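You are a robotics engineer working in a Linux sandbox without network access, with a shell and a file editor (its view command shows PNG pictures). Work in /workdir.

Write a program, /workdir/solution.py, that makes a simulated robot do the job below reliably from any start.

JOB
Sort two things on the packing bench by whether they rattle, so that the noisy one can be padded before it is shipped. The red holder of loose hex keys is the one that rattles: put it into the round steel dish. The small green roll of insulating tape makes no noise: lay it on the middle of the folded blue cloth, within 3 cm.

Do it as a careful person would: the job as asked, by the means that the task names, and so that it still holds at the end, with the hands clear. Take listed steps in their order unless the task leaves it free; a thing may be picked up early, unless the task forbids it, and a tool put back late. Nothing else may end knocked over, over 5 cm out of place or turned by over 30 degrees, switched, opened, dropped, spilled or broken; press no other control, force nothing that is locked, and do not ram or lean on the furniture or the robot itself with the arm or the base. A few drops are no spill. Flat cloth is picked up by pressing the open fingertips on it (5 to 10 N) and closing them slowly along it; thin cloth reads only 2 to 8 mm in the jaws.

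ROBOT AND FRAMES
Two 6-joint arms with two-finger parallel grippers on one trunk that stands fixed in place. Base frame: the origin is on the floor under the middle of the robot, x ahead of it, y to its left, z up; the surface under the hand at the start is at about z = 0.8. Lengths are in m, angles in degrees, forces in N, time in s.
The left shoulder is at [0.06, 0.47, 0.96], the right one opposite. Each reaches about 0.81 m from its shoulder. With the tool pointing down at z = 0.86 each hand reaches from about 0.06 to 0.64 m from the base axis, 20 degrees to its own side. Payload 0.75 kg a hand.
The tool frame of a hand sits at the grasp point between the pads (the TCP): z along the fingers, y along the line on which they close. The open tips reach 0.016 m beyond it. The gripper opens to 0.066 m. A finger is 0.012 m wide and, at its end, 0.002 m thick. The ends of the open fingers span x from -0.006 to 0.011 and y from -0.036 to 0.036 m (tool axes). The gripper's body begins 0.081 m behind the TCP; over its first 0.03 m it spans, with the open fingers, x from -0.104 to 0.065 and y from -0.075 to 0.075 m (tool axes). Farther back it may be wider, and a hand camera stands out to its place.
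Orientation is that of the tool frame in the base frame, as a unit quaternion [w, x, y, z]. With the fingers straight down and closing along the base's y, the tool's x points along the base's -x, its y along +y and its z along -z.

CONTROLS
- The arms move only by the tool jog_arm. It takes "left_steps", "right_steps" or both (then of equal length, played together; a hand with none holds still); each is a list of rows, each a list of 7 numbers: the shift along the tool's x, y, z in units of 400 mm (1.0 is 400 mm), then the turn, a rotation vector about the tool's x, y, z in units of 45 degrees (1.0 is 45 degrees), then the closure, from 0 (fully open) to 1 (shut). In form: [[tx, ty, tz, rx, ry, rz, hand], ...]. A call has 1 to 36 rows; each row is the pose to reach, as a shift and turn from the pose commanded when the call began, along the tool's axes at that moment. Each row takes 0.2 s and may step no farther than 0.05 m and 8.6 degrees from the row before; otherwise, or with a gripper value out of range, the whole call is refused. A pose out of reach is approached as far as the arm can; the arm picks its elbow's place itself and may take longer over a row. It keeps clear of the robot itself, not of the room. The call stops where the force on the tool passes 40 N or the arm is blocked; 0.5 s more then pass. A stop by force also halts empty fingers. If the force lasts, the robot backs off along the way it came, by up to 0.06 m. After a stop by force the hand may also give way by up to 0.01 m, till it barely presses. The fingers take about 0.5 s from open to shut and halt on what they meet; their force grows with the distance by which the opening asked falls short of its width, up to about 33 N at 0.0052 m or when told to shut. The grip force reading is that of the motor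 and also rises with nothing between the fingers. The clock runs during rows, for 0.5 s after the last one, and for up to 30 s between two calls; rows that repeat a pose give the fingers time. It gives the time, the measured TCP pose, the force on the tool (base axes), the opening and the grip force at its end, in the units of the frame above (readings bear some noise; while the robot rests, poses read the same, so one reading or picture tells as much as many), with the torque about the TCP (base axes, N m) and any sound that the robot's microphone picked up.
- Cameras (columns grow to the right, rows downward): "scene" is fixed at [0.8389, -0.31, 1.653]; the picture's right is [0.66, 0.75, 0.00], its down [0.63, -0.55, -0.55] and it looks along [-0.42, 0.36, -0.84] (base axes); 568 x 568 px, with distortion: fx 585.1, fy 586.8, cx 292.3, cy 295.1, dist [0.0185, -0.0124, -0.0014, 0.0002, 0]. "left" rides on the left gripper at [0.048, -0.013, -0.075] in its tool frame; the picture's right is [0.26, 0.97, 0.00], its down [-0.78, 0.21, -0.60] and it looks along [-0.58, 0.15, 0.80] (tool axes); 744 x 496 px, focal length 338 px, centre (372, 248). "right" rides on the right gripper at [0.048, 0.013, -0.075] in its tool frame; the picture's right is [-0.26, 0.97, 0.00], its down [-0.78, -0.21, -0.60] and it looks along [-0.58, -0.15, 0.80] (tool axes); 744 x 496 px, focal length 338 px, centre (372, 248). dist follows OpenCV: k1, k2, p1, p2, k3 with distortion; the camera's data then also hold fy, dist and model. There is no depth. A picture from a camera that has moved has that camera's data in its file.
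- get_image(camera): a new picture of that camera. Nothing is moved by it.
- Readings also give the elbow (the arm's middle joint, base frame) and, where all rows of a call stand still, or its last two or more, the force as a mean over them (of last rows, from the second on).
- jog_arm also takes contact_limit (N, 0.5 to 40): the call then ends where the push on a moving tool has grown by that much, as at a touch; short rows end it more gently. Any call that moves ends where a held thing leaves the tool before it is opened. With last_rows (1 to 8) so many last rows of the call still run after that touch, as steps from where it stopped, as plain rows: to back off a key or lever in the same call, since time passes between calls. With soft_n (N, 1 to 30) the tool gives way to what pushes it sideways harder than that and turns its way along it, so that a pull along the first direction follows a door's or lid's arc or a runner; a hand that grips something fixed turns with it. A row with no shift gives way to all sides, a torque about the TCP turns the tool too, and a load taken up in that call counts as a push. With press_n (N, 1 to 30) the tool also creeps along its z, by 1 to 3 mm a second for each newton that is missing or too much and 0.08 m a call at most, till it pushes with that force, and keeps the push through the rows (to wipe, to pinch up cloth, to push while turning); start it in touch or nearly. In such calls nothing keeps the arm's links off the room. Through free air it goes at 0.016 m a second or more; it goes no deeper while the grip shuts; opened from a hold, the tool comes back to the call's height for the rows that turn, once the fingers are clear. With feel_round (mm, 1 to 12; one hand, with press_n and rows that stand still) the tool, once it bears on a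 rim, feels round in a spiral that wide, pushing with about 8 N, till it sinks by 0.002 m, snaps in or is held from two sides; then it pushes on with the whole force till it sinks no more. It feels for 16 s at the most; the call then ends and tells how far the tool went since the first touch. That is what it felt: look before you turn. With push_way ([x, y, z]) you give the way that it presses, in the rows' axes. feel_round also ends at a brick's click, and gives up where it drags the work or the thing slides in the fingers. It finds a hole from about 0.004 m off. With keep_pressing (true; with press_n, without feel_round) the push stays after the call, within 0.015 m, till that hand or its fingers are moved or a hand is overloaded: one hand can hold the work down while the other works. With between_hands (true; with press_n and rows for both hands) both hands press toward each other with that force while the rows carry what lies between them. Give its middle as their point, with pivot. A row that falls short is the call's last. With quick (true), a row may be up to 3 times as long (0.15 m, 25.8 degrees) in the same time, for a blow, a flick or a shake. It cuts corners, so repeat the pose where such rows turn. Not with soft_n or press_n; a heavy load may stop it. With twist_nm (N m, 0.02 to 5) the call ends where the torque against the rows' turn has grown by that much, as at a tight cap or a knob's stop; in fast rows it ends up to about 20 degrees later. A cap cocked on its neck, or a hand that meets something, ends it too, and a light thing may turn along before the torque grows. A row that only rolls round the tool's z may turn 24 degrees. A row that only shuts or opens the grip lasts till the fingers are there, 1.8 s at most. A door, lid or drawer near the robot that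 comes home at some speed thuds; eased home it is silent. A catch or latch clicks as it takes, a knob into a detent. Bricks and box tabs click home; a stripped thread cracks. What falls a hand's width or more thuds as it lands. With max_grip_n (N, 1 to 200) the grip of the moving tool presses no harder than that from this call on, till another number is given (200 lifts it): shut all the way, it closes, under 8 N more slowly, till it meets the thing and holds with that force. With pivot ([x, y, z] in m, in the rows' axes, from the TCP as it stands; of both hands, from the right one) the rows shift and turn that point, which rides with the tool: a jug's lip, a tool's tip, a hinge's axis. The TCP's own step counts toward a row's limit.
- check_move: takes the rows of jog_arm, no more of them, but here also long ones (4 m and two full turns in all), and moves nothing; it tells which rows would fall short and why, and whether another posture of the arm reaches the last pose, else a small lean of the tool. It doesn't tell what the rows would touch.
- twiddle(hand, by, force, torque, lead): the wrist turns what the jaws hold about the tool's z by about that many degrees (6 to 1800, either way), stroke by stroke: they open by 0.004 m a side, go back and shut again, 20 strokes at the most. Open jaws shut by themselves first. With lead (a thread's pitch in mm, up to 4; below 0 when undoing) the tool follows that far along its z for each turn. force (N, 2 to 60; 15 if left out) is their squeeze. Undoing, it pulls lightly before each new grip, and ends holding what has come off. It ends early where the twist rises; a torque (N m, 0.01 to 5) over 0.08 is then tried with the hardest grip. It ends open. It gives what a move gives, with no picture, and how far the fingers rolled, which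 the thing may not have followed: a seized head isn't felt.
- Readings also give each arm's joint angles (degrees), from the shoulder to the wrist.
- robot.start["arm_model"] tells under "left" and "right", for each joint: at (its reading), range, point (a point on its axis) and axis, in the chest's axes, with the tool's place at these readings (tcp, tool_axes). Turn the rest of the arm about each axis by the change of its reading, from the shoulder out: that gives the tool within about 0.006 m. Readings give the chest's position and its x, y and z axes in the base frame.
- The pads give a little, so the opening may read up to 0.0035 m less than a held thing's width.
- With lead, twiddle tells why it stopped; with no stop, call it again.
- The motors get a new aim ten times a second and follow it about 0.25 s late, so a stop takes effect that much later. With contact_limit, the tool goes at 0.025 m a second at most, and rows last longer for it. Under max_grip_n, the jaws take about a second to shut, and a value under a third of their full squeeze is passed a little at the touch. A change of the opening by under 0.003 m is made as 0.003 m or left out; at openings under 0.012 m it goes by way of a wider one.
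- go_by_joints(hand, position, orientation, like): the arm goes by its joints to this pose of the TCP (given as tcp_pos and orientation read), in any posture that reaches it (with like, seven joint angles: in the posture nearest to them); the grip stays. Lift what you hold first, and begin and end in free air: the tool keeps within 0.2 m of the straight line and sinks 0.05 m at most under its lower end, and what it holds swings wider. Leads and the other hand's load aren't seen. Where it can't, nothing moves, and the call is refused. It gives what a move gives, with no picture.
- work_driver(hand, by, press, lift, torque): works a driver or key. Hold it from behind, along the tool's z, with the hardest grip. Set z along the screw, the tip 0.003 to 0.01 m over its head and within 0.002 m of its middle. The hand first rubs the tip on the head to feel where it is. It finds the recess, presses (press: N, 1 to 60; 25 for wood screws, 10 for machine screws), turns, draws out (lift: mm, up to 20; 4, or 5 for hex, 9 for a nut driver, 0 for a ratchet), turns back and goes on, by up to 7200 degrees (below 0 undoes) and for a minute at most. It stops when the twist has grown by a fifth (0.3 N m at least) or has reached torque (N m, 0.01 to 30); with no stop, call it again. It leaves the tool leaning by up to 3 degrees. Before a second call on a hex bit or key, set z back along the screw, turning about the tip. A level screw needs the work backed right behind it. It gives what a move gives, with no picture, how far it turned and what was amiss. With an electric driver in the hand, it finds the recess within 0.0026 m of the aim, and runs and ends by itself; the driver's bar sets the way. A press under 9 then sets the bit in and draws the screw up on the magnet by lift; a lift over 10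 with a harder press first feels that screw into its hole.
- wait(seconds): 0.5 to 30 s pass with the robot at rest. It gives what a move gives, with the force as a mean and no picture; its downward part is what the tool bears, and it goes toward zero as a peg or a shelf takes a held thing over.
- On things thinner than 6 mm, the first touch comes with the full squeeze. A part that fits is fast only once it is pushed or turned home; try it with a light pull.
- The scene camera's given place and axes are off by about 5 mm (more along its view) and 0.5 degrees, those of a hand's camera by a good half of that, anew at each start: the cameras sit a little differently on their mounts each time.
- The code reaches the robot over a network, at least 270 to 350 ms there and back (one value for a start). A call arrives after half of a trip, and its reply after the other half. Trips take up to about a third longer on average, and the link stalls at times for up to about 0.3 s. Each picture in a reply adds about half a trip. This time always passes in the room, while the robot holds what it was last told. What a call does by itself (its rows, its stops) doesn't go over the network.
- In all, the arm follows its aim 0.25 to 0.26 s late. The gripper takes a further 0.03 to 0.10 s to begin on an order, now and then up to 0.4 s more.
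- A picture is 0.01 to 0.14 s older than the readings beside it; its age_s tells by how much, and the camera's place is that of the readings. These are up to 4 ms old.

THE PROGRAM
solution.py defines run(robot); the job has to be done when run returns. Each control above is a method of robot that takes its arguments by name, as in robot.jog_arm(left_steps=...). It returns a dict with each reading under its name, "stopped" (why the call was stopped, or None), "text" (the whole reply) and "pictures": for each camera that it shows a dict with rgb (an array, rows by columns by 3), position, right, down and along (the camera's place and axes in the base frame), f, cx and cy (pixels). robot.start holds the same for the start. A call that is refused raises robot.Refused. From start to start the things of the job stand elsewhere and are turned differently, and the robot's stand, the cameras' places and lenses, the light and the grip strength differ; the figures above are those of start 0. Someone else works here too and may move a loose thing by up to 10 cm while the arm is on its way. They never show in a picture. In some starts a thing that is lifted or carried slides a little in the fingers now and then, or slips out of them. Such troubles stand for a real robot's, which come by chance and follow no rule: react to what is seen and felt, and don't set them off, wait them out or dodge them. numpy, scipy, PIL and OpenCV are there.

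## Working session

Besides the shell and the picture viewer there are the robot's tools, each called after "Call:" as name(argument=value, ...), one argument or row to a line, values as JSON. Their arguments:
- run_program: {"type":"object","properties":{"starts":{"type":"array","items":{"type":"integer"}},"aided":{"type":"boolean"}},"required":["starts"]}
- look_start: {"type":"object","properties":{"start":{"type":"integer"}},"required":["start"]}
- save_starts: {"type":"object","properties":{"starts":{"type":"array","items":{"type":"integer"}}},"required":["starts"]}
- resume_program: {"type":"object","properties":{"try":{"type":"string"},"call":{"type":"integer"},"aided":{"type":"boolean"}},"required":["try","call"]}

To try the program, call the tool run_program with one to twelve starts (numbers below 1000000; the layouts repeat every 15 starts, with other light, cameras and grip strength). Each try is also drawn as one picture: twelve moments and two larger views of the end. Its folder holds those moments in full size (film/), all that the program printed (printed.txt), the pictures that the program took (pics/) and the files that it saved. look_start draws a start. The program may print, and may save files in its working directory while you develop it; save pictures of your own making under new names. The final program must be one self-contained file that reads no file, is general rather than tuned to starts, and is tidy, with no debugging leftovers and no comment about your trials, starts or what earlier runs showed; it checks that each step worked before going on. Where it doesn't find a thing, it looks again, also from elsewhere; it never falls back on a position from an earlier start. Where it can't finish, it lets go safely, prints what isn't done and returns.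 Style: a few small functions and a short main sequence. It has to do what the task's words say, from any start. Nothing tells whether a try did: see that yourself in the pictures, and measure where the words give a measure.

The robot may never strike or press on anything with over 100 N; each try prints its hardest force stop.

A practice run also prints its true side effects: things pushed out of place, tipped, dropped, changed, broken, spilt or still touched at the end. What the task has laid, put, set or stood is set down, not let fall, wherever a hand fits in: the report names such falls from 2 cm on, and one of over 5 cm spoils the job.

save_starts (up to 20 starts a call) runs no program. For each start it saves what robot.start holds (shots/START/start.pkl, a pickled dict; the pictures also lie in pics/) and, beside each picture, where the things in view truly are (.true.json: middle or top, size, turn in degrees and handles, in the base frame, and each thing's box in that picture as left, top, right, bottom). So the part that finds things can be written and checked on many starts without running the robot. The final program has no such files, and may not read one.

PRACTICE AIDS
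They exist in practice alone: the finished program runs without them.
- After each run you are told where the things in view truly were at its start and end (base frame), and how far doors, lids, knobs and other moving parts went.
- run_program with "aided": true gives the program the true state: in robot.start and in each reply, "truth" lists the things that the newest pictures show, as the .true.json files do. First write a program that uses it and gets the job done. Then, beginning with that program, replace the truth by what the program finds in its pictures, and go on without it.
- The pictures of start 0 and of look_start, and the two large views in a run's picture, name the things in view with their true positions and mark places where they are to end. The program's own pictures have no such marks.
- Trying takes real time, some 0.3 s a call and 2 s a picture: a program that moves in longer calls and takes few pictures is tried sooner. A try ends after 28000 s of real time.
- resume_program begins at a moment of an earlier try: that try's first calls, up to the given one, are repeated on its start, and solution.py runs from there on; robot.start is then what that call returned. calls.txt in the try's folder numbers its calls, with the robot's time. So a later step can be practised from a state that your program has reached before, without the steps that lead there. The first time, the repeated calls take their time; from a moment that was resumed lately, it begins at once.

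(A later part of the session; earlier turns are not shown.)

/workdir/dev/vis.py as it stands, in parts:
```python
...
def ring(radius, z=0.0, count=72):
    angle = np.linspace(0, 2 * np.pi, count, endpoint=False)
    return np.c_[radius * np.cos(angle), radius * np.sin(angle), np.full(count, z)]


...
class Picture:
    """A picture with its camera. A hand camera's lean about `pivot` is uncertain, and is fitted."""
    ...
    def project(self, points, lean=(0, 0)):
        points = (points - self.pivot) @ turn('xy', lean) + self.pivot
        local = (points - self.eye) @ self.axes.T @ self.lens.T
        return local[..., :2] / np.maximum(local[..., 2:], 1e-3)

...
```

Call:
run_program(
  starts=[1],
)

```text
start 1: the program ran to its end; ended at 105 s after 71 calls; force stops 0; side effects: none; picture: runs/006_start1/film.png
truly, at the start (base frame, m): hex key set middle [0.353, 0.154, 0.814], turned 134.0 degrees; steel parts dish middle [0.597, 0.078, 0.821], turned 138.0 degrees; insulating tape middle [0.257, -0.053, 0.809], turned 160.0 degrees; folded cleaning cloth middle [0.363, -0.236, 0.81], turned 179.0 degrees
truly, at the end (base frame, m): hex key set middle [0.428, 0.147, 0.814], turned 135.0 degrees; steel parts dish middle [0.597, 0.078, 0.821], turned 138.0 degrees; insulating tape middle [0.257, -0.053, 0.809], turned 160.0 degrees; folded cleaning cloth middle [0.363, -0.236, 0.81], turned 179.0 degrees; marker pen middle [0.6, 0.48, 0.809], turned -82.0 degrees; tare key middle [0.645, -0.375, 0.85], slid to -0.0 (shut 0.0, open 0.002); shipping label middle [0.54, -0.64, 0.801], turned -85.0 degrees; small cardboard box middle [0.77, 0.43, 0.845], turned -93.0 degrees
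truly, parts that move: tare key slides from 0 (shut) to 2 (open) mm: -0 at the start, -0 to -0 on the way, -0 at the end
49  175] F [-2  1 -9] w66.1  
77 l d46 dt1.5 at [622 329 950] err [0 0 0] [-16  24  -3] q [  13   30   69 -176  -57  175] F [-3 -1 -9] w66.1  
79 l d267 dt2.0 at [481 308 936] err [121   8  26] [-22  12  -3] q [  19   14   96 -175  -58  175] F [18 -5 -1] w66.1  
81 l d124 dt1.6 at [410 304 922] err [50  4 12] [-26   5  -4] q [  23    8  107 -175  -61  174] F [15 -5 -3] w66.1  
82 l d51 dt1.2 at [383 303 916] err [23  3  6] [-28   3  -4] q [  25    6  111 -175  -61  174] F [15 -6 -2] w66.1  
83 l d24 dt1.1 at [374 302 913] err [14  2  3] [-29   2  -4] q [  26    5  112 -175  -62  174] F [15 -6 -2] w66.1  
85 l d16 dt1.6 at [374 302 906] err [0 0 9] [-29   3  -4] q [  26    5  113 -175  -59  174] F [ 5 -2  4] w66.1  
86 l d16 dt1.6 at [374 302 893] err [1 0 3] [-29   3  -4] q [  26    6  115 -175  -56  174] F [ 2 -1  7] w66.1  
88 l d16 dt1.7 at [374 302 877] err [0 0 0] [-29   3  -4] q [  26    8  116 -175  -54  174] F [4 0 7] w66.1  
90 l d16 dt1.6 at [374 301 861] err [ 0 -1  0] [-28   3  -4] q [  26   10  117 -175  -51  174] F [ 4 -1  7] w66.1  
91 l d16 dt1.6 at [374 301 844] err [-1  0 -1] [-28   3  -4] q [  26   12  118 -175  -48  174] F [ 5 -1  6] w66.1  
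92 l d5 dt1.2 at [374 301 839] err [0 0 0] [-28   3  -4] q [  26   12  118 -175  -47  174] F [2 0 7] w66.1  
839.1 [2.5, -0.4, 7.2]
94 l d5 dt1.3 at [374 301 835] err [0 0 1] [-28   3  -4] q [  26   13  119 -175  -46  174] F [ 3 -1  7] w66.1  
835.1 [3.4, -1.0, 6.8]
95 l d5 dt1.2 at [374 301 830] err [0 0 0] [-28   3  -4] q [  26   14  119 -174  -45  174] F [3 0 6] w66.1  
830.2 [3.0, -0.2, 6.5]
96 l d5 dt1.2 at [375 301 825] err [0 0 0] [-28   3  -4] q [  26   14  119 -174  -44  174] F [3 0 6] w66.1  
825.1 [3.0, 0.0, 6.4]
97 l d5 dt1.3 at [374 301 821] err [-1  0  1] [-28   3  -4] q [  26   15  119 -174  -43  174] F [ 3 -1  7] w66.1  
820.6 [3.3, -0.9, 6.9]
99 l d5 dt1.2 at [375 300 815] err [1 0 0] [-28   3  -4] q [  26   16  119 -174  -42  174] F [ 4 -1  7] w66.1  
815.3 [3.8, -1.1, 6.9]
100 l d5 dt1.3 at [374 301 812] err [-1  0  2] [-28   3  -4] q [  26   16  120 -174  -42  174] F [ 4  1 13] w66.1  
811.9 [4.3, 0.6, 13.0]
101 l d5 dt1.2 at [374 301 812] err [0 0 5] [-28   3  -4] q [  26   16  120 -174  -41  174] F [ 0  2 30] w66.1  
811.7 [-0.2, 2.4, 30.1]
103 l d138 dt2.1 at [370 302 927] err [ -5   1 -23] [-30   1  -4] q [  26    4  110 -175  -65  174] F [  0   0 -10] w66.1  
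104 l d23 dt1.2 at [374 302 950] err [0 1 0] [-30   1  -4] q [  26    3  107 -175  -70  174] F [  0   0 -10] w66.1
```

```bash
cd /workdir; ls; ls dev runs; cat dev/vis.py
```

```text
dev
pics
runs
shots
solution.py
start0
dev:
act.py
camerr.py
chroma.py
dbg.py
exp.py
fgeo.py
fgeo2.py
mont.py
ov.py
stats.py
t_dish.py
t_mount.py
t_scene.py
tips.py
vis.py

runs:
004_start0
005_start10
005_start13
005_start14
006_start1
"""Put the red hex key holder into the steel dish, then the green tape on the blue cloth."""
from collections import namedtuple

import cv2
import numpy as np
from scipy.ndimage import map_coordinates
from scipy.optimize import least_squares, minimize
from scipy.spatial.transform import Rotation

BENCH = 0.80                                      # height of the bench top
AREA = np.array([[0.14, -0.50], [0.86, 0.50]])    # corners of the part of the bench that is searched
UP = np.array([0.0, 0.0, 1.0])


# ---------------------------------------------------------------- geometry

def turn(axes, degrees):
    return Rotation.from_euler(axes, degrees, degrees=True).as_matrix()


def ring(radius, z=0.0, count=72):
    angle = np.linspace(0, 2 * np.pi, count, endpoint=False)
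    return np.c_[radius * np.cos(angle), radius * np.sin(angle), np.full(count, z)]


def grid(*axes):
    return np.stack(np.meshgrid(*axes), -1).reshape(-1, len(axes))


def box(length, width, height):
    return grid([-length / 2, length / 2], [-width / 2, width / 2], [0, height])


def apart(a, b):
    """Horizontal distance between two points."""
    return float(np.hypot(a[0] - b[0], a[1] - b[1]))


def inside_area(point):
    return bool(np.all(point[:2] > AREA[0]) and np.all(point[:2] < AREA[1]))


# ---------------------------------------------------------------- the things

# colour: hue, hue spread and least saturation; shape: points round the thing, its foot at the origin
Thing = namedtuple('Thing', 'name colour shape')
HOLDER = Thing('hex key holder', (0, 9, 62), box(0.104, 0.034, 0.028))
TAPE = Thing('tape roll', (63, 20, 62), np.r_[ring(0.031), ring(0.031, 0.019)])
CLOTH = Thing('blue cloth', (110, 7, 105), box(0.150, 0.150, 0.012))
DISH = Thing('steel dish', None, ring(0.0745, 0.041))
YELLOW_KEY = (20, 9, 90)

# foot: middle of the underside; miss: mean misfit of the outline; seen: share of the outline in view
Sighting = namedtuple('Sighting', 'foot yaw slope miss seen')


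# ---------------------------------------------------------------- seeing

class Picture:
    """A picture with its camera. A hand camera's lean about `pivot` is uncertain, and is fitted."""

    def __init__(self, data, pivot=None):
        self.lens = np.array([[data['f'], 0, data['cx'] - 0.5],
                              [0, data.get('fy', data['f']), data['cy'] - 0.5], [0, 0, 1]])
        self.rgb = data['rgb']
        if 'dist' in data:
            self.rgb = cv2.undistort(self.rgb, self.lens, np.array(data['dist'], float))
        self.eye = np.array(data['position'], float)
        self.axes = np.array([data['right'], data['down'], data['along']], float)
        self.pivot = self.eye if pivot is None else pivot
        self.height_doubt, self.lean_doubt = (0.0002, 0.01) if pivot is None else (0.008, 3.0)
        self.hsv = cv2.cvtColor(cv2.GaussianBlur(self.rgb, (3, 3), 0), cv2.COLOR_RGB2HSV).astype(int)
        self.clear = np.zeros(self.rgb.shape[:2], np.uint8)     # 0 at the border and on the fingers
        self.clear[3:-3, 3:-3] = 1

    def project(self, points, lean=(0, 0)):
        points = (points - self.pivot) @ turn('xy', lean) + self.pivot
        local = (points - self.eye) @ self.axes.T @ self.lens.T
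        return local[..., :2] / np.maximum(local[..., 2:], 1e-3)

    def cast(self, pixels, z, lean=(0, 0)):
        """Where the rays through these pixels meet the height z."""
        leaning = turn('xy', lean).T
        eye = (self.eye - self.pivot) @ leaning + self.pivot
        rays = np.c_[pixels, np.ones(len(pixels))] @ np.linalg.inv(self.lens).T @ self.axes @ leaning
        return eye + rays * (z - eye[2]) / np.minimum(rays[:, 2:], -1e-3)

    def pixel_size(self, point):
        return max((point - self.eye) @ self.axes[2], 0.03) / self.lens[0, 0]

    def mask(self, hue, spread, saturation):
        h, s, v = np.moveaxis(self.hsv, 2, 0)
        return ((abs((h - hue + 90) % 180 - 90) <= spread) & (s > saturation) & (s * v > 4500)).astype(np.uint8)

    def bare(self):
        """Mask of what is grey and light like the bench, and so hides nothing."""
        s, v = self.hsv[..., 1], self.hsv[..., 2]
        return ((s < 70) & (v > 0.42 * np.percentile(v, 75))).astype(np.uint8) & self.clear


def sample(image, pixels, order=0):
    return map_coordinates(image, [pixels[..., 1], pixels[..., 0]], order=order)


def patches(picture, thing, z):
    """Outlines of the largest patches of the thing's colour, each with the pieces that lie next to it."""
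    contours, _ = cv2.findContours(picture.mask(*thing.colour), cv2.RETR_EXTERNAL, cv2.CHAIN_APPROX_SIMPLE)
    radius = np.linalg.norm(thing.shape[:, :2], axis=1).max()
    pieces = []
    for contour in sorted(contours, key=cv2.contourArea)[-60:]:
        pixels, area = contour[:, 0].astype(float), cv2.contourArea(contour)
        middle = picture.cast(pixels.mean(0)[None], z)[0]
        scale = picture.pixel_size(middle)
        key = thing is not HOLDER and min(cv2.minAreaRect(contour)[1]) * scale < 0.009
        if area > 6 and 1e-5 < area * scale ** 2 < 4 * radius ** 2 and inside_area(middle) and not key:
            pieces.append((area * scale ** 2, middle, pixels))
    pieces.sort(key=lambda piece: -piece[0])
    for area, middle, _ in pieces[:4]:
        if area > 0.04 * radius ** 2:
            yield np.vstack([pixels for _, m, pixels in pieces if apart(m, middle) < radius])


def fit_outline(picture, thing, outline, free, foot, yaw, held):
    """Fit the thing's shape to an outline. Where the outline is hidden, the shape may reach beyond it."""
    ways = ring(1.0, count=48)[:, :2]
    extents = outline @ ways.T
    shown = sample(free, outline[extents.argmax(0)] + 4 * ways) > 0
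    start = np.r_[foot, yaw, 0, 0]
    doubt = np.array([0.05, 0.05, picture.height_doubt, 60, picture.lean_doubt, picture.lean_doubt])
    if held:
        doubt[2:] = 0.01, 5, 4, 12

    def corners(x):
        if held:
            return picture.project(thing.shape @ turn('ZXY', x[3:]).T + x[:3])
        return picture.project(thing.shape @ turn('z', x[3]).T + x[:3], x[4:])

    def misfit(x, open_ways):
        beyond = (corners(x) @ ways.T).max(0) - extents.max(0) - 0.5
        return np.r_[np.where(open_ways, beyond, np.minimum(beyond, 0)) / grain, 2 * (x - start) / doubt]

    x, open_ways = start, shown
    grain = max(1.0, 0.012 * np.ptp(thing.shape[:, 1]) / picture.pixel_size(foot))
    for _ in range(2):
        x = least_squares(misfit, x, args=(open_ways,), loss='soft_l1', x_scale=doubt, max_nfev=40).x
        pixels = corners(x)
        open_ways = shown & (sample(picture.clear, pixels[(pixels @ ways.T).argmax(0)]) > 0)
    miss = abs(misfit(x, open_ways)[:len(ways)]).sum() / max(open_ways.sum(), 1) * grain * picture.pixel_size(x[:3])
    return Sighting(x[:3], x[3], x[4:], miss, open_ways.mean())


def find_coloured(picture, thing, held=None):
    """The best sighting of a coloured thing on the bench, or in the hand near the sighting `held`."""
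    level = held.foot[2] if held else BENCH
    size = np.ptp(thing.shape, axis=0)
    free = picture.bare() | (picture.mask(*CLOTH.colour) & picture.clear if thing is not CLOTH else 0)
    sightings = []
    for outline in patches(picture, thing, level + size[2] / 2):
        if thing is HOLDER and not shows_keys(picture, outline):
            continue
        flat = picture.cast(outline, level + size[2] / 2)[:, :2].astype(np.float32)
        middle, _, yaw = cv2.minAreaRect(flat)
        guesses = [(np.r_[middle, level], yaw + quarter) for quarter in ((0, 90) if thing is HOLDER else (0,))]
        for foot, yaw in [held[:2]] if held else guesses:
            sightings.append(fit_outline(picture, thing, outline, free, foot, yaw, held))
    sightings = [s for s in sightings if s.miss < 0.08 * size[0] and s.seen > 0.2]
    return min(sightings, key=lambda s: (s.miss + 0.02 * size[1]) / s.seen, default=None)


def shows_keys(picture, outline):
    within = np.zeros_like(picture.clear)
    cv2.fillConvexPoly(within, cv2.convexHull(outline.astype(np.int32)), 1)
    return (within & picture.mask(*YELLOW_KEY)).sum() > 0.004 * within.sum()


def find_dish(picture):
    """The dish's rim: a round edge of its size, within which the picture is less green than the bench."""
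    logs = np.log(cv2.GaussianBlur(picture.rgb.astype(np.float32), (0, 0), 1.2) + 5)
    green = cv2.GaussianBlur(logs[..., 1] - (logs[..., 0] + logs[..., 2]) / 2, (0, 0), 1.2)
    grey = (picture.hsv[..., 1] < 75) & (picture.clear > 0)
    bench = grey & (abs(green - np.percentile(green[picture.bare() > 0], 65)) < 0.035)
    grey, bench = grey.astype(np.float32), bench.astype(np.float32)
    spokes, (radius, _, height) = ring(1.0), DISH.shape[0]

    def likeness(middle, gap, lean=(0, 0), order=1):
        outer, inner = (picture.project(middle + (radius + way) * spokes, lean) for way in (gap, -gap))
        tint, light = (sample(image, outer, order) - sample(image, inner, order) for image in (green, logs[..., 1]))
        shown = sample(bench, outer, order) * sample(grey, inner, order)
        return shown * (np.clip(tint / 0.03, -1, 1) + np.clip(abs(light) / 0.2, 0, 1) - 0.4), shown

    middles = grid(*(np.arange(low, high, 0.008) for low, high in AREA.T), [BENCH + height])
    scores = likeness(middles[:, None], 0.007, order=0)[0].mean(1)
    x = np.r_[middles[scores.argmax()], 0, 0]
    start, doubt = x, np.array([0.02, 0.02, picture.height_doubt, picture.lean_doubt, picture.lean_doubt])
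    for gap in (0.006, 0.003):
        x = climb(lambda x: likeness(x[:3], gap, x[3:])[0].mean() - 0.01 * np.sum(((x - start) / doubt) ** 2),
                  x, np.minimum(doubt / 2, [gap, gap, gap, 2, 2]))
    score, shown = likeness(x[:3], 0.003, x[3:])
    DBG[:] = [score.mean().round(2), shown.mean().round(2), (score.sum()/max(1,shown.sum())).round(2)]
    if score.mean() < 0.3 or score.sum() < 0.75 * shown.sum():
        return None
    return Sighting(x[:3] - height * UP, 0.0, x[3:], 0.0, shown.mean())


def climb(score, start, steps):
    simplex = np.vstack([np.zeros(len(start)), np.eye(len(start))])
    options = dict(initial_simplex=simplex, xatol=0.03, fatol=1.0, maxfev=400)
    return start + steps * minimize(lambda x: -score(start + steps * x), simplex[0], method='Nelder-Mead', options=options).x


def find(picture, thing):
    return find_dish(picture) if thing is DISH else find_coloured(picture, thing)

DBG=[]
```

```bash
cd /workdir; cat dev/act.py; echo ------; cat dev/dbg.py; echo -----; cat dev/exp.py; echo ----; cat dev/mont.py
```

```text
# ---------------------------------------------------------------- the hands

PAD = np.array([0.003, 0.0, 0.006])     # middle of the fingertips' pads, in tool axes
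WRIST = 0.206                           # from the pads back to the wrist
REACH = 0.596                           # from the shoulder to the wrist, the elbow still a little bent
OPEN = 0.066
DOWN = np.diag([-1.0, 1.0, -1.0])
# Outline of a fingertip as the hand's camera sees it, in tool axes, with y counted from the pad's face.
FINGERTIP = np.array([[0.0155, 0.019, -0.02], [0.0096, -0.0004, 0.0153],
                      [-0.0003, -0.0007, 0.0146], [-0.0132, 0.0029, -0.02]])
FINGER = np.r_[FINGERTIP, [[0.02, 0.04, -0.035], [-0.03, 0.003, -0.06], [-0.03, 0.06, -0.06], [0.012, 0.06, -0.05]]]


def attitude(heading, tilt, roll=0.0):
    """Tool axes for fingers that point down, raised by `tilt` toward the compass direction `heading`."""
    return turn('ZYX', [heading, -tilt, roll]) @ DOWN


class Hand:
    """One arm with its gripper and camera. Its points are those of the pads, in the base frame."""

    def __init__(self, robot, readings, side):
        self.robot, self.readings, self.side = robot, readings, side
        self.sign = 1 if side == 'left' else -1
        self.shoulder = np.array([0.06, 0.47 * self.sign, 0.96])
        self.opening = OPEN
        self.mount = np.zeros(3)
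        self.mount = self.mount_error(self.picture(robot.start['pictures'][side]))

    @property
    def axes(self):
        w, x, y, z = self.readings[self.side + '_orientation']
        return Rotation.from_quat([x, y, z, w]).as_matrix()

    @property
    def tcp(self):
        return np.array(self.readings[self.side + '_tcp_pos'])

    @property
    def point(self):
        return self.tcp + self.axes @ PAD

    @property
    def angles(self):
        return Rotation.from_matrix(self.axes @ DOWN).as_euler('ZYX', degrees=True) * [1, -1, 1]

    @property
    def width(self):
        return self.readings[self.side + '_gripper_width']

    def outward(self, point):
        return np.degrees(np.arctan2(point[1] - self.shoulder[1], point[0] - self.shoulder[0]))

    def reaches(self, point, heading, tilt):
        return np.linalg.norm(point - WRIST * attitude(heading, tilt)[:, 2] - self.shoulder) < REACH

    def fingers(self, shape):
        """The points `shape` of both fingers."""
        return [self.tcp + ((shape + [0, self.width / 2, 0]) * [1, side, 1]) @ self.axes.T for side in (1, -1)]

    def picture(self, data):
        picture = Picture(data, self.point)
        picture.eye += self.axes @ self.mount
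        for finger in self.fingers(FINGER):
            hull = cv2.convexHull(picture.project(finger).astype(np.int32))
            cv2.fillConvexPoly(picture.clear, hull, 0)
            cv2.polylines(picture.clear, [hull], True, 0, 9)
        return picture

    def look(self):
        return self.picture(self.robot.get_image(camera=self.side)['pictures'][self.side])

    def mount_error(self, picture):
        """How far the camera sits off its given place, from where its picture shows the fingertips."""
        light = np.log(cv2.GaussianBlur(picture.hsv[..., 2].astype(np.float32), (0, 0), 1.0) + 5)
        points, normals = [], []
        for finger in self.fingers(FINGERTIP):
            pixels = picture.project(finger)
            for a, b, share in ((1, 0, 0.5), (1, 2, 0.9), (2, 3, 0.5)):
                normal = (pixels[b] - pixels[a])[::-1] * [1, -1]
                normal *= np.sign(normal @ (pixels[a] - pixels.mean(0))) / np.linalg.norm(normal)
                points += [finger[a] + part * (finger[b] - finger[a]) for part in np.linspace(0.1, share, 10)]
                normals += [normal] * 10
        points, normals = np.array(points), np.array(normals)

        def contrast(shift, gap):
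            pixels = picture.project(points - shift @ self.axes.T)
            outside, inside = (sample(light, pixels + way * normals, 1) for way in (gap, -gap))
            return np.clip(outside - inside, -0.3, 0.9).mean(-1)

        shifts = grid(*[np.arange(-0.009, 0.0091, 0.001)] * 3)
        best = shifts[contrast(shifts[:, None], 3.0).argmax()]
        return climb(lambda shift: contrast(shift, 1.5), best, np.full(3, 0.0007))

    def jog(self, rows, **options):
        reply = self.robot.jog_arm(**{self.side + '_steps': np.array(rows, float).tolist()}, **options)
        self.readings.update(reply)
        return not reply['stopped']

    def move(self, point, heading=None, tilt=None, step=0.03, **options):
        """Go along a straight line; without a heading the hand keeps its attitude. False if it was stopped."""
        start, angles, tcp, axes = self.point, self.angles, self.tcp, self.axes
        swing = np.zeros(3) if heading is None else [heading, tilt, 0] - angles
        count = int(np.clip(max(np.linalg.norm(point - start) / step, np.linalg.norm(swing) / 6) + 1, 1, 35))
        rows = []
        for part in np.r_[np.arange(1, count + 1) / count, 1]:
            turned = attitude(*(angles + part * swing))
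            shift = axes.T @ (start + part * (point - start) - turned @ PAD - tcp)
            spin = Rotation.from_matrix(axes.T @ turned).as_rotvec(degrees=True)
            rows.append([*shift / 0.4, *spin / 45, 1 - self.opening / OPEN])
        return self.jog(rows, **options)

    def settle(self, point, heading=None, tilt=None, within=0.003, **options):
        """Move, and make up for what the joints' friction has held back."""
        for _ in range(4):
            if not self.move(point, heading, tilt, **options):
                return False
            if np.linalg.norm(point - self.point) < within:
                break
        return True

    def set_jaws(self, opening, rows=3):
        openings = np.linspace(self.width, opening, rows + 1)[1:].clip(0, OPEN)
        self.opening = opening
        self.jog([[0] * 6 + [1 - value / OPEN] for value in [*openings, opening, opening]])

    def rise(self, height):
        if self.point[2] < height - 0.01:
            self.settle(np.r_[self.point[:2], height], within=0.01)

    def park(self):
        self.rise(BENCH + 0.12)
        spot = np.array([0.29, 0.40 * self.sign, BENCH + 0.24])
        if np.linalg.norm(spot - self.point) > 0.04:
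            self.move(spot, self.outward(spot), 0, step=0.04)
------


# ---- development instrumentation
import pickle
np.set_printoptions(suppress=True, linewidth=200)
LOG = []
def show(tag, s):
    print('  ', tag, None if s is None else (np.round(s.foot * 1000).tolist(), round(float(s.yaw)), None if s.slope is None else np.round(s.slope, 1).tolist(), round(float(s.miss) * 1000, 1), round(float(s.seen), 2)))
_move, _jaws, _run = Hand.move, Hand.set_jaws, run
def move(self, point, heading=None, tilt=None, **k):
    d = np.linalg.norm(point - self.point); t0 = self.readings['time_s']
    ok = _move(self, point, heading, tilt, **k); r = self.readings
    print(f"{r['time_s']:.0f} {self.side[0]} d{d*1000:.0f} dt{r['time_s']-t0:.1f} at", np.round(self.point * 1000).astype(int), 'err', np.round((self.point - point) * 1000).astype(int), np.round(self.angles).astype(int), 'q', np.round(r[self.side + '_joint angles']).astype(int)[[0, 1, 3, 4, 5, 6]], 'F', np.round(r[self.side + '_ft_force']).astype(int), f'w{self.width*1000:.1f}', r['stopped'] or '', r.get('sound', ''))
    return ok
def jaws(self, *a, **k):
    _jaws(self, *a, **k); print('   jaws', a, self.width, self.readings[self.side + '_gripper_force'], np.round(self.point * 1000), self.readings['stopped'] or '')
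Hand.move, Hand.set_jaws = move, jaws
class Spy:
    def __init__(self, robot): self.r = robot; self.start = robot.start; self.last = robot.start; self.n = 0
    def __getattr__(self, name):
        def call(**k):
            r = getattr(self.r, name)(**k); self.n += 1
            if name == 'get_image':
                LOG.append((self.n, k['camera'], {a: b for a, b in self.last.items() if a not in ('pictures', 'text')}, {a: b for a, b in r['pictures'][k['camera']].items() if a != 'rgb'}, r.get('truth')))
                print('  pic', len(LOG) - 1, k['camera'], 'call', self.n, ' '.join(f"{t['name'][:4]}{t['centre']}{t.get('yaw')}" for t in r.get('truth') or [] if t['name'][:4] in ('hex ', 'insu', 'stee', 'fold')))
            elif 'time_s' in r:
                self.last = r
                extra = [l for l in r['text'].split('\n') if not l.startswith(('time_s', 'left', 'right', 'chest'))]
                if extra: print('   TEXT', extra)
            return r
        return call
def run(robot):
    try:
        _run(Spy(robot))
    finally:
        pickle.dump(LOG, open('log.pkl', 'wb'))
-----

def run(robot):
    R = dict(robot.start)
    L, Rr = Hand(robot, R, 'left'), Hand(robot, R, 'right')
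    Rr.park()
    for phi in (0, 4):
        L.park()
        p = np.array([0.31, 0.21, 0.87]); h = L.outward(p) + phi
        print('phi', phi)
        L.settle(p - 0.07 * attitude(h, 42)[:, 2], h, 42)
        L.settle(p, h, 42)
        L.settle(p + [0.006, 0.008, 0], h - 2, 42)
        L.rise(0.92)
        q = np.array([0.66, 0.25, 0.92])
        L.settle(q, L.outward(q), 42)
    L.park()
    for p, t in ((np.array([0.62, 0.33, 0.85]), 25), (np.array([0.36, 0.30, 0.85]), 0)):
        L.settle(p + 0.06 * UP, L.outward(p), t)
        for k in range(5): L.move(L.point - 0.016 * UP, step=0.006)
        for k in range(9):
            L.move(L.point - 0.005 * UP, step=0.006)
            print(np.round(L.point[2] * 1000, 1), R['left_ft_force'])
            if R['left_ft_force'][2] > 18: break
        L.rise(0.95)
----
import sys,glob
from PIL import Image,ImageDraw
d=sys.argv[1]; f=[x for x in sorted(glob.glob(d+'/pics/*.png')) if '/000_' not in x]
idx=[int(a) for a in sys.argv[2].split(',')] if len(sys.argv)>2 else range(len(f))
W,H=372,248; C=5
M=Image.new('RGB',(W*C,H*((len(idx)+C-1)//C)))
for n,i in enumerate(idx):
    im=Image.open(f[i]); im.thumbnail((W,H)); ImageDraw.Draw(im).text((3,3),str(i),fill=(255,255,0))
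    M.paste(im,(W*(n%C),H*(n//C)))
M.save('/tmp/m.png')
```

```bash
cd /workdir; head -c 9000 runs/006_start1/printed.txt
```

```text
3 r d279 dt3.0 at [ 291 -399 1038] err [ 1  1 -2] [17  0  1] q [ 17 -21 114   0  87   0] F [11  4  6] w66.1  
6 l d304 dt2.6 at [ 292  399 1039] err [ 2 -1 -1] [-17   0  -1] q [ 16 -21 114   1  87   0] F [13 -5  4] w66.1  
phi 0
8 l d195 dt2.8 at [278 245 928] err [0 1 6] [-47  43   1] q [ 46 -24 150  -4  11   4] F [-1 -2  9] w66.1  
10 l d6 dt1.3 at [276 244 921] err [-1  0 -1] [-46  42   0] q [ 46 -22 150  -1  10   1] F [-3 -1  8] w66.1  
11 l d70 dt1.6 at [308 214 866] err [-2  4 -4] [-46  41   0] q [ 46  -3 146  -3  -4   3] F [-8  9  5] w66.1  
12 l d7 dt1.2 at [311 210 869] err [ 1  0 -1] [-47  42   0] q [ 46  -3 146  -5  -4   5] F [-5  6  3] w66.1  
14 l d9 dt1.3 at [317 215 871] err [ 1 -3  1] [-48  42   0] q [ 43  -3 146 -38  -6  34] F [ 0 -2  1] w66.1  
15 l d3 dt1.4 at [317 216 869] err [ 1 -2 -1] [-48  42   0] q [ 42  -3 146 -39  -6  35] F [ 6 -6 -4] w66.1  
17 l d51 dt2.1 at [313 220 911] err [-4  4 -9] [-48  41   0] q [  42  -12  143 -154  -10  150] F [ -1  -2 -11] w66.1  
18 l d11 dt1.2 at [316 217 920] err [-1  0  0] [-48  41   0] q [  42  -12  141 -159  -12  155] F [ -1  -2 -12] w66.1  
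22 l d345 dt3.2 at [651 249 935] err [-9 -1 15] [-21  43  -1] q [  20   32   77 -175  -28  175] F [-20   6  -1] w66.1  
23 l d17 dt1.1 at [655 251 928] err [-5  1  8] [-21  43  -1] q [  20   33   76 -175  -28  175] F [-20   7  -1] w66.1  
24 l d9 dt1.0 at [657 252 924] err [-3  2  4] [-21  42  -1] q [  19   34   76 -175  -28  175] F [-20   6  -1] w66.1  
25 l d5 dt1.1 at [659 253 922] err [-1  3  2] [-20  42  -2] q [  19   34   75 -175  -29  175] F [-21   7  -1] w66.1  
26 l d415 dt1.5 at [574 288 935] err [ 284 -112 -105] [-20  31  -2] q [  18   21   90 -175  -38  175] F [17 -6 -2] w66.1  
phi 4
29 l d303 dt2.7 at [358 254 933] err [83 13 11] [-38  39   0] q [  35  -12  137 -175  -16  172] F [17 -2 -1] w66.1  
30 l d85 dt1.0 at [350 255 932] err [75 13 10] [-39  40   0] q [  36  -14  139 -174  -15  172] F [16 -2 -2] w66.1  
31 l d76 dt1.0 at [342 253 931] err [67 12  9] [-40  40   1] q [  37  -14  140 -174  -14  172] F [20  2 -4] w66.1  
32 l d69 dt1.0 at [333 253 929] err [58 12  7] [-41  40   1] q [  38  -16  142 -174  -14  172] F [20  1 -3] w66.1  
33 l d77 dt1.1 at [332 249 931] err [22 39 61] [-42  42   1] q [  38  -16  143 -174  -12  171] F [12  9  6] w66.1  
34 l d76 dt1.0 at [330 245 926] err [20 35 56] [-42  42   1] q [  39  -15  143 -173  -10  171] F [16 20  2] w66.1  
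35 l d69 dt1.0 at [329 243 922] err [19 33 52] [-43  42   1] q [  39  -14  143 -172   -9  170] F [16 17  4] w66.1  
36 l d64 dt1.1 at [329 241 917] err [19 31 47] [-43  42   1] q [  40  -14  144 -172   -8  170] F [18 20  4] w66.1  
37 l d54 dt1.0 at [327 235 902] err [11 17 32] [-44  42   1] q [  41  -10  145 -170   -4  168] F [16 16  2] w66.1  
39 l d38 dt1.9 at [319 217 876] err [ 3 -1  6] [-44  43   0] q [  45   -4  146 -169    4  170] F [4 0 8] w66.1  
40 l d7 dt1.3 at [316 218 870] err [0 0 0] [-45  42   1] q [  45   -4  146 -173    5  173] F [4 0 8] w66.1  
42 l d50 dt1.4 at [312 222 904] err [ -4   4 -16] [-44  40  -1] q [  44  -11  143 -175   -8  175] F [  1  -1 -12] w66.1  
43 l d17 dt1.4 at [315 218 919] err [-1  0 -1] [-47  40   1] q [  44  -12  141 -174  -12  171] F [  8   7 -14] w66.1  
46 l d346 dt3.0 at [619 259 932] err [-41   9  12] [-21  43  -2] q [  20   26   87 -174  -25  174] F [-17   6  -2] w66.1  
48 l d43 dt1.2 at [651 255 922] err [-9  5  2] [-21  42  -1] q [  19   33   78 -175  -27  175] F [-21   7  -1] w66.1  
49 l d10 dt1.1 at [655 254 922] err [-5  4  2] [-21  43  -1] q [  19   33   77 -175  -28  175] F [-20   8  -1] w66.1  
50 l d7 dt1.0 at [657 254 921] err [-3  4  1] [-21  42  -1] q [  19   34   76 -175  -28  175] F [-22   7  -1] w66.1  
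51 l d413 dt1.5 at [584 285 930] err [ 294 -115 -110] [-20  32  -2] q [  18   22   89 -175  -37  175] F [19 -7 -3] w66.1  
52 l d61 dt1.2 at [598 310 936] err [-22 -20  26] [-18  30  -2] q [  15   24   84 -175  -42  175] F [-19   6  -2] w66.1  
53 l d39 dt1.1 at [604 317 929] err [-16 -13  19] [-17  29  -2] q [  15   26   83 -175  -43  175] F [-19   4  -3] w66.1  
54 l d28 dt1.0 at [610 323 923] err [-10  -7  13] [-16  28  -2] q [  14   28   80 -175  -44  175] F [-20   3  -2] w66.1  
56 l d18 dt1.1 at [615 328 916] err [-5 -2  6] [-15  26  -2] q [  13   29   78 -175  -46  175] F [-20   5  -2] w66.1  
57 l d16 dt1.6 at [619 329 906] err [4 1 6] [-15  27  -3] q [  13   30   79 -175  -44  175] F [ 4 -2  6] w66.1  
59 l d16 dt1.6 at [619 329 889] err [ 0  1 -1] [-15  27  -3] q [  13   32   80 -175  -42  175] F [ 4 -1  6] w66.1  
60 l d16 dt1.7 at [619 329 873] err [0 0 0] [-15  27  -3] q [  13   33   81 -175  -39  174] F [ 5 -1  6] w66.1  
62 l d16 dt1.7 at [619 330 857] err [0 0 0] [-15  27  -3] q [  13   34   82 -175  -37  174] F [ 4 -2  7] w66.1  
64 l d16 dt1.6 at [619 329 841] err [0 0 0] [-15  27  -3] q [  13   36   83 -174  -35  174] F [ 4 -2  6] w66.1  
65 l d5 dt1.3 at [619 330 835] err [ 0  0 -1] [-15  27  -3] q [  13   36   83 -174  -34  174] F [ 4 -2  5] w66.1  
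835.3 [4.5, -1.5, 5.3]
66 l d5 dt1.2 at [619 329 831] err [0 0 1] [-15  27  -3] q [  13   37   83 -174  -34  174] F [ 5 -2  6] w66.1  
831.0 [4.9, -2.1, 6.2]
68 l d5 dt1.3 at [619 329 826] err [0 0 0] [-15  27  -3] q [  13   37   84 -174  -33  173] F [ 4 -2  6] w66.1  
826.2 [4.5, -2.2, 5.5]
69 l d5 dt1.2 at [619 330 821] err [0 1 0] [-15  27  -3] q [  13   38   84 -174  -32  173] F [ 5 -2  6] w66.1  
821.1 [5.1, -2.0, 6.4]
70 l d5 dt1.3 at [619 329 817] err [0 0 1] [-15  27  -3] q [  13   38   84 -174  -32  173] F [ 0  0 10] w66.1  
817.4 [0.4, -0.5, 9.7]
71 l d5 dt1.2 at [620 329 817] err [1 0 5] [-14  27  -3] q [  13   38   84 -174  -31  173] F [-2  0 14] w65.9  
817.3 [-1.9, -0.3, 14.0]
72 l d5 dt1.3 at [621 329 817] err [1 0 5] [-14  28  -3] q [  13   38   84 -174  -31  173] F [-3  0 17] w65.9  
817.2 [-2.8, 0.5, 17.3]
74 l d5 dt1.2 at [623 329 818] err [1 0 5] [-14  28  -3] q [  13   38   84 -173  -30  173] F [-7  1 22] w65.9  
817.5 [-7.2, 1.4, 21.6]
76 l d132 dt2.0 at [617 330 904] err [ -6   1 -46] [-15  24  -3] q [  13   32   76 -175  -49  175] F [-2  1 -9] w66.1  
77 l d46 dt1.5 at [622 329 950] err [0 0 0] [-16  24  -3] q [  13   30   69 -176  -57  175] F [-3 -1 -9] w66.1  
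79 l d267 dt2.0 at [481 308 936] err [121   8  26] [-22  12  -3] q [  19   14   96 -175  -58  175] F [18 -5 -1] w66.1  
81 l d124 dt1.6 at [410 304 922] err [50  4 12] [-26   5  -4] q [  23    8  107 -175  -61  174] F [15 -5 -3] w66.1  
82 l d51 dt1.2 at [383 303 916] err [23  3  6] [-28   3  -4] q [  25    6  111 -175  -61  174] F [15 -6 -2] w66.1  
83 l d24 dt1.1 at [374 302 913] err [14  2  3] [-29   2  -4] q [  26    5  112 -175  -62  174] F [15 -6 -2] w66.1  
85 l d16 dt1.6 at [374 302 906] err [0 0 9] [-29   3  -4] q [  26    5  113 -175  -59  174] F [ 5 -2  4] w66.1  
86 l d16 dt1.6 at [374 302 893] err [1 0 3] [-29   3  -4] q [  26    6  115 -175  -56  174] F [ 2 -1  7] w66.1  
88 l d16 dt1.7 at [374 302 877] err [0 0 0] [-29   3  -4] q [  26    8  116 -175  -54  174] F [4 0 7] w66.1  
90 l d16 dt1.6 at [374 301 861] err [ 0 -1  0] [-28   3  -4] q [  26   10  117 -175  -51  174] F [ 4 -1  7] w66.1  
91 l d16 dt1.6 at [374 301 844] err [-1  0 -1] [-28   3  -4] q [  26   12  118 -175  -48  174] F [ 5 -1  6] w66.1  
92 l d5 dt1.2 at [374 301 839] err [0 0 0] [-28   3  -4] q [  26   12  118 -175  -47  174] F [2 0 7] w66.1  
839.1 [2.5, -0.4, 7.2]
94 l d5 dt1.3 at [374 301 835] err [0 0 1] [-28   3  -4] q [  26   13  119 -175  -46  174] F [ 3 -1  7] w66.1  
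835.1 [3.4, -1.0, 6.8]
95 l d5 dt1.2 at [374 301 830] err [0 0 0] [-28   3  -4] q [  26   14  119 -174  -45  174] F [3 0 6] w66.1  
830.2 [3.0, -0.2, 6.5]
96 l d5 dt1.2 at [375 301 825] err [0 0 0] [-28   3  -4] q [  26   14  119 -174  -44  174] F [3 0 6] w66.1  
825.1 [3.0, 0.0, 6.4]
97 l d5 dt1.3 at [374 301 821] err [-1  0  1] [-28   3  -4] q [  26   15  119 -174  -43  174] F [ 3 -1  7] w66.1  
820.6 [3.3, -0.9, 6.9]
99 l d5 dt1.2 at [375 300 815] err [1 0 0] [-28   3  -4] q [  26   16  119 -174  -42  174] F [ 4 -1  7] w66.1  
815.3 [3.8, -1.1, 6.9]
100 l d5 dt1.3 at [374 301 812] err [-1  0  2] [-28   3  -4] q [  26   16  120 -174  -42  174] F [ 4  1 13] w66.1  
811.9 [4.3, 0.6, 13.0]
101 l d5 dt1.2 at [374 301 812] err [0 0 5] [-28   3  -4] q [  26   16  120 -174  -41  174] F [ 0  2 30] w66.1  
811.7 [-0.2, 2.4, 30.1]
103 l d138 dt2.1 at [370 302 927] err [ -5   1 -23] [-30   1  -4] q [  26    4  110 -175  -65  174] F [  0   0 -10] w66.1  
104 l d23 dt1.2 at [374 302 950] err [0 1 0] [-30   1  -4] q [  26    3  107 -175  -70  174] F [  0   0 -10] w66.1  
```

```bash
cd /workdir; cat > dev/lay.py <<'E'
import json,pickle,numpy as np
for s in range(15):
    T={}
    for c in ('scene','left','right'):
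        j=json.load(open(f'shots/{s}/pics/000_{c}.true.json'))
        for t in (j if isinstance(j,list) else j['things']): T[t['name']]=t
    if s==0: print(json.dumps(list(T.values()))[:2500])
    g=lambda k:[t for n,t in T.items() if n.startswith(k)][0]
    out=f'{s:2d}'
    for k,sg in (('hex ',1),('stee',1),('insu',-1),('fold',-1)):
        t=g(k); p=np.array(t['centre']); d=np.hypot(p[0]-.06,p[1]-.47*sg); a=np.degrees(np.arctan2(p[1]-.47*sg,p[0]-.06))
        out+=f' | {k} {p[0]:.2f} {p[1]:5.2f} d{d:.3f}'+(f' off{(t["yaw"]-a+90)%180-90:4.0f}' if k=='hex ' else '')
    print(out)
st=pickle.load(open('shots/0/start.pkl','rb')); print(st['arm_model']['left'])
E
python dev/lay.py
```

```text
[{"name": "hex key set", "centre": [0.375, 0.106, 0.814], "size": [0.105, 0.036, 0.028], "yaw": -51.0, "tilt": 0, "foot_top_z": [0.8, 0.828], "box": [623, 0, 744, 112]}, {"name": "steel parts dish", "centre": [0.565, 0.213, 0.821], "size": [0.15, 0.146, 0.042], "yaw": -47.0, "tilt": 0, "foot_top_z": [0.8, 0.842]}, {"name": "insulating tape", "centre": [0.334, -0.113, 0.809], "size": [0.062, 0.062, 0.019], "yaw": 151.0, "tilt": 0, "foot_top_z": [0.8, 0.819], "box": [384, 29, 460, 114]}, {"name": "folded cleaning cloth", "centre": [0.564, -0.161, 0.81], "size": [0.161, 0.168, 0.02], "yaw": 175.0, "tilt": 0, "foot_top_z": [0.8, 0.82], "box": [347, 214, 492, 329]}]
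 0 | hex  0.38  0.11 d0.481 off  -2 | stee 0.56  0.21 d0.567 | insu 0.33 -0.11 d0.450 | fold 0.56 -0.16 d0.591
 1 | hex  0.35  0.15 d0.431 off   1 | stee 0.60  0.08 d0.665 | insu 0.26 -0.05 d0.461 | fold 0.36 -0.24 d0.383
 2 | hex  0.40  0.18 d0.447 off  -8 | stee 0.61  0.21 d0.612 | insu 0.27 -0.02 d0.500 | fold 0.38 -0.21 d0.414
 3 | hex  0.34  0.13 d0.442 off  80 | stee 0.52  0.14 d0.567 | insu 0.47 -0.06 d0.582 | fold 0.41 -0.22 d0.435
 4 | hex  0.44  0.15 d0.496 off -51 | stee 0.69  0.13 d0.713 | insu 0.32  0.06 d0.587 | fold 0.54 -0.09 d0.618
 5 | hex  0.26  0.17 d0.359 off  34 | stee 0.62  0.16 d0.637 | insu 0.35  0.06 d0.609 | fold 0.36 -0.23 d0.387
 6 | hex  0.40  0.16 d0.461 off  76 | stee 0.57  0.12 d0.619 | insu 0.53 -0.06 d0.625 | fold 0.48 -0.34 d0.442
 7 | hex  0.28  0.16 d0.381 off  -2 | stee 0.61  0.11 d0.655 | insu 0.30 -0.02 d0.508 | fold 0.47 -0.34 d0.429
 8 | hex  0.33  0.25 d0.343 off  18 | stee 0.51  0.21 d0.521 | insu 0.35 -0.01 d0.538 | fold 0.51 -0.12 d0.571
 9 | hex  0.32  0.21 d0.362 off -12 | stee 0.56  0.27 d0.534 | insu 0.33 -0.01 d0.531 | fold 0.38 -0.22 d0.405
10 | hex  0.31  0.19 d0.379 off -12 | stee 0.74  0.22 d0.723 | insu 0.53  0.01 d0.673 | fold 0.48 -0.17 d0.518
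11 | hex  0.44  0.22 d0.456 off -28 | stee 0.68  0.20 d0.675 | insu 0.50  0.01 d0.651 | fold 0.34 -0.12 d0.448
12 | hex  0.37  0.12 d0.472 off -12 | stee 0.69  0.30 d0.648 | insu 0.40 -0.03 d0.561 | fold 0.57 -0.10 d0.634
13 | hex  0.50  0.19 d0.520 off -13 | stee 0.71  0.17 d0.720 | insu 0.41  0.08 d0.655 | fold 0.45 -0.16 d0.498
14 | hex  0.33  0.06 d0.494 off  55 | stee 0.56  0.27 d0.541 | insu 0.47  0.07 d0.679 | fold 0.46 -0.13 d0.525
{'at': [50.52, 9.41, 0.0, 84.14, 0.02, 87.2, 50.48], 'range': [[-175.0, 175.0], [-104.0, 70.0], [0.0, 0.0], [2.0, 178.0], [-175.0, 175.0], [-105.0, 126.0], [-175.0, 175.0]], 'point': [[0.06, 0.47, -0.048], [0.06, 0.47, 0.0], [0.06, 0.47, 0.0], [0.1285, 0.3868, 0.2862], [0.2555, 0.2327, 0.2739], [0.3189, 0.1557, 0.2677], [0.318, 0.1567, 0.1629]], 'axis': [[0.0, 0.0, -1.0], [0.7718, 0.6358, 0.0], [0.0, 0.0, 0.0], [0.7718, 0.6358, 0.0], [-0.6346, 0.7704, 0.0619], [0.7718, 0.6358, -0.0003], [0.0085, -0.0098, 0.9999]], 'slides': [False, False, False, False, False, False, False], 'tcp': [0.3173, 0.1577, 0.0679], 'tool_axes': [[-1.0, -0.0001, 0.0077], [0.0, 1.0, 0.0098], [-0.0077, 0.0098, -0.9999]]}
```

View /workdir/start0/pics/000_scene.png

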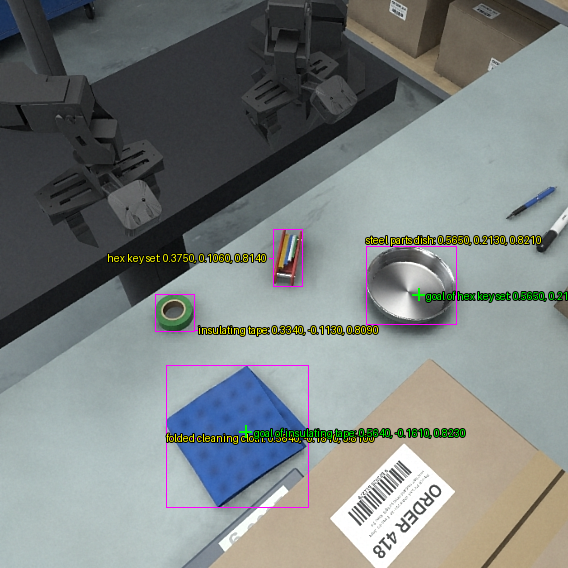

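```bash
cd /workdir; cat > dev/plate.py <<'E'
import pickle,numpy as np,cv2,sys
sys.path.insert(0,'dev')
from vis import *
ims=[]
for s in (0,3,7,11):
    d=pickle.load(open(f'shots/{s}/start.pkl','rb'))['pictures']['scene']; p=Picture(d); print(s,np.round(p.eye,3))
    im=(255*(p.rgb/255.)**0.55).astype(np.uint8)
    im=cv2.resize(im,None,fx=2,fy=2,interpolation=cv2.INTER_CUBIC)
    for z,c in ((0.80,(255,0,0)),(0.85,(0,255,0)),(0.90,(0,128,255))):
        q=p.project(ring(0.075,z)+[0.06,0.47,0]); cv2.polylines(im,[(q*2).astype(np.int32)],True,c,1)
        for x in (0.15,0.2):
            q=p.project(np.array([[x,-0.4,z],[x,0.6,z]])); cv2.polylines(im,[(q*2).astype(np.int32)],False,c,1)
    ims.append(im[:560,250:1050])
cv2.imwrite('/tmp/m.png',np.vstack([np.hstack(ims[:2]),np.hstack(ims[2:])])[...,::-1])
E
python dev/plate.py
```

```text
0 [ 0.839 -0.31   1.653]
3 [ 0.78  -0.567  1.429]
7 [0.768 0.497 1.514]
11 [ 0.558 -0.613  1.508]
```

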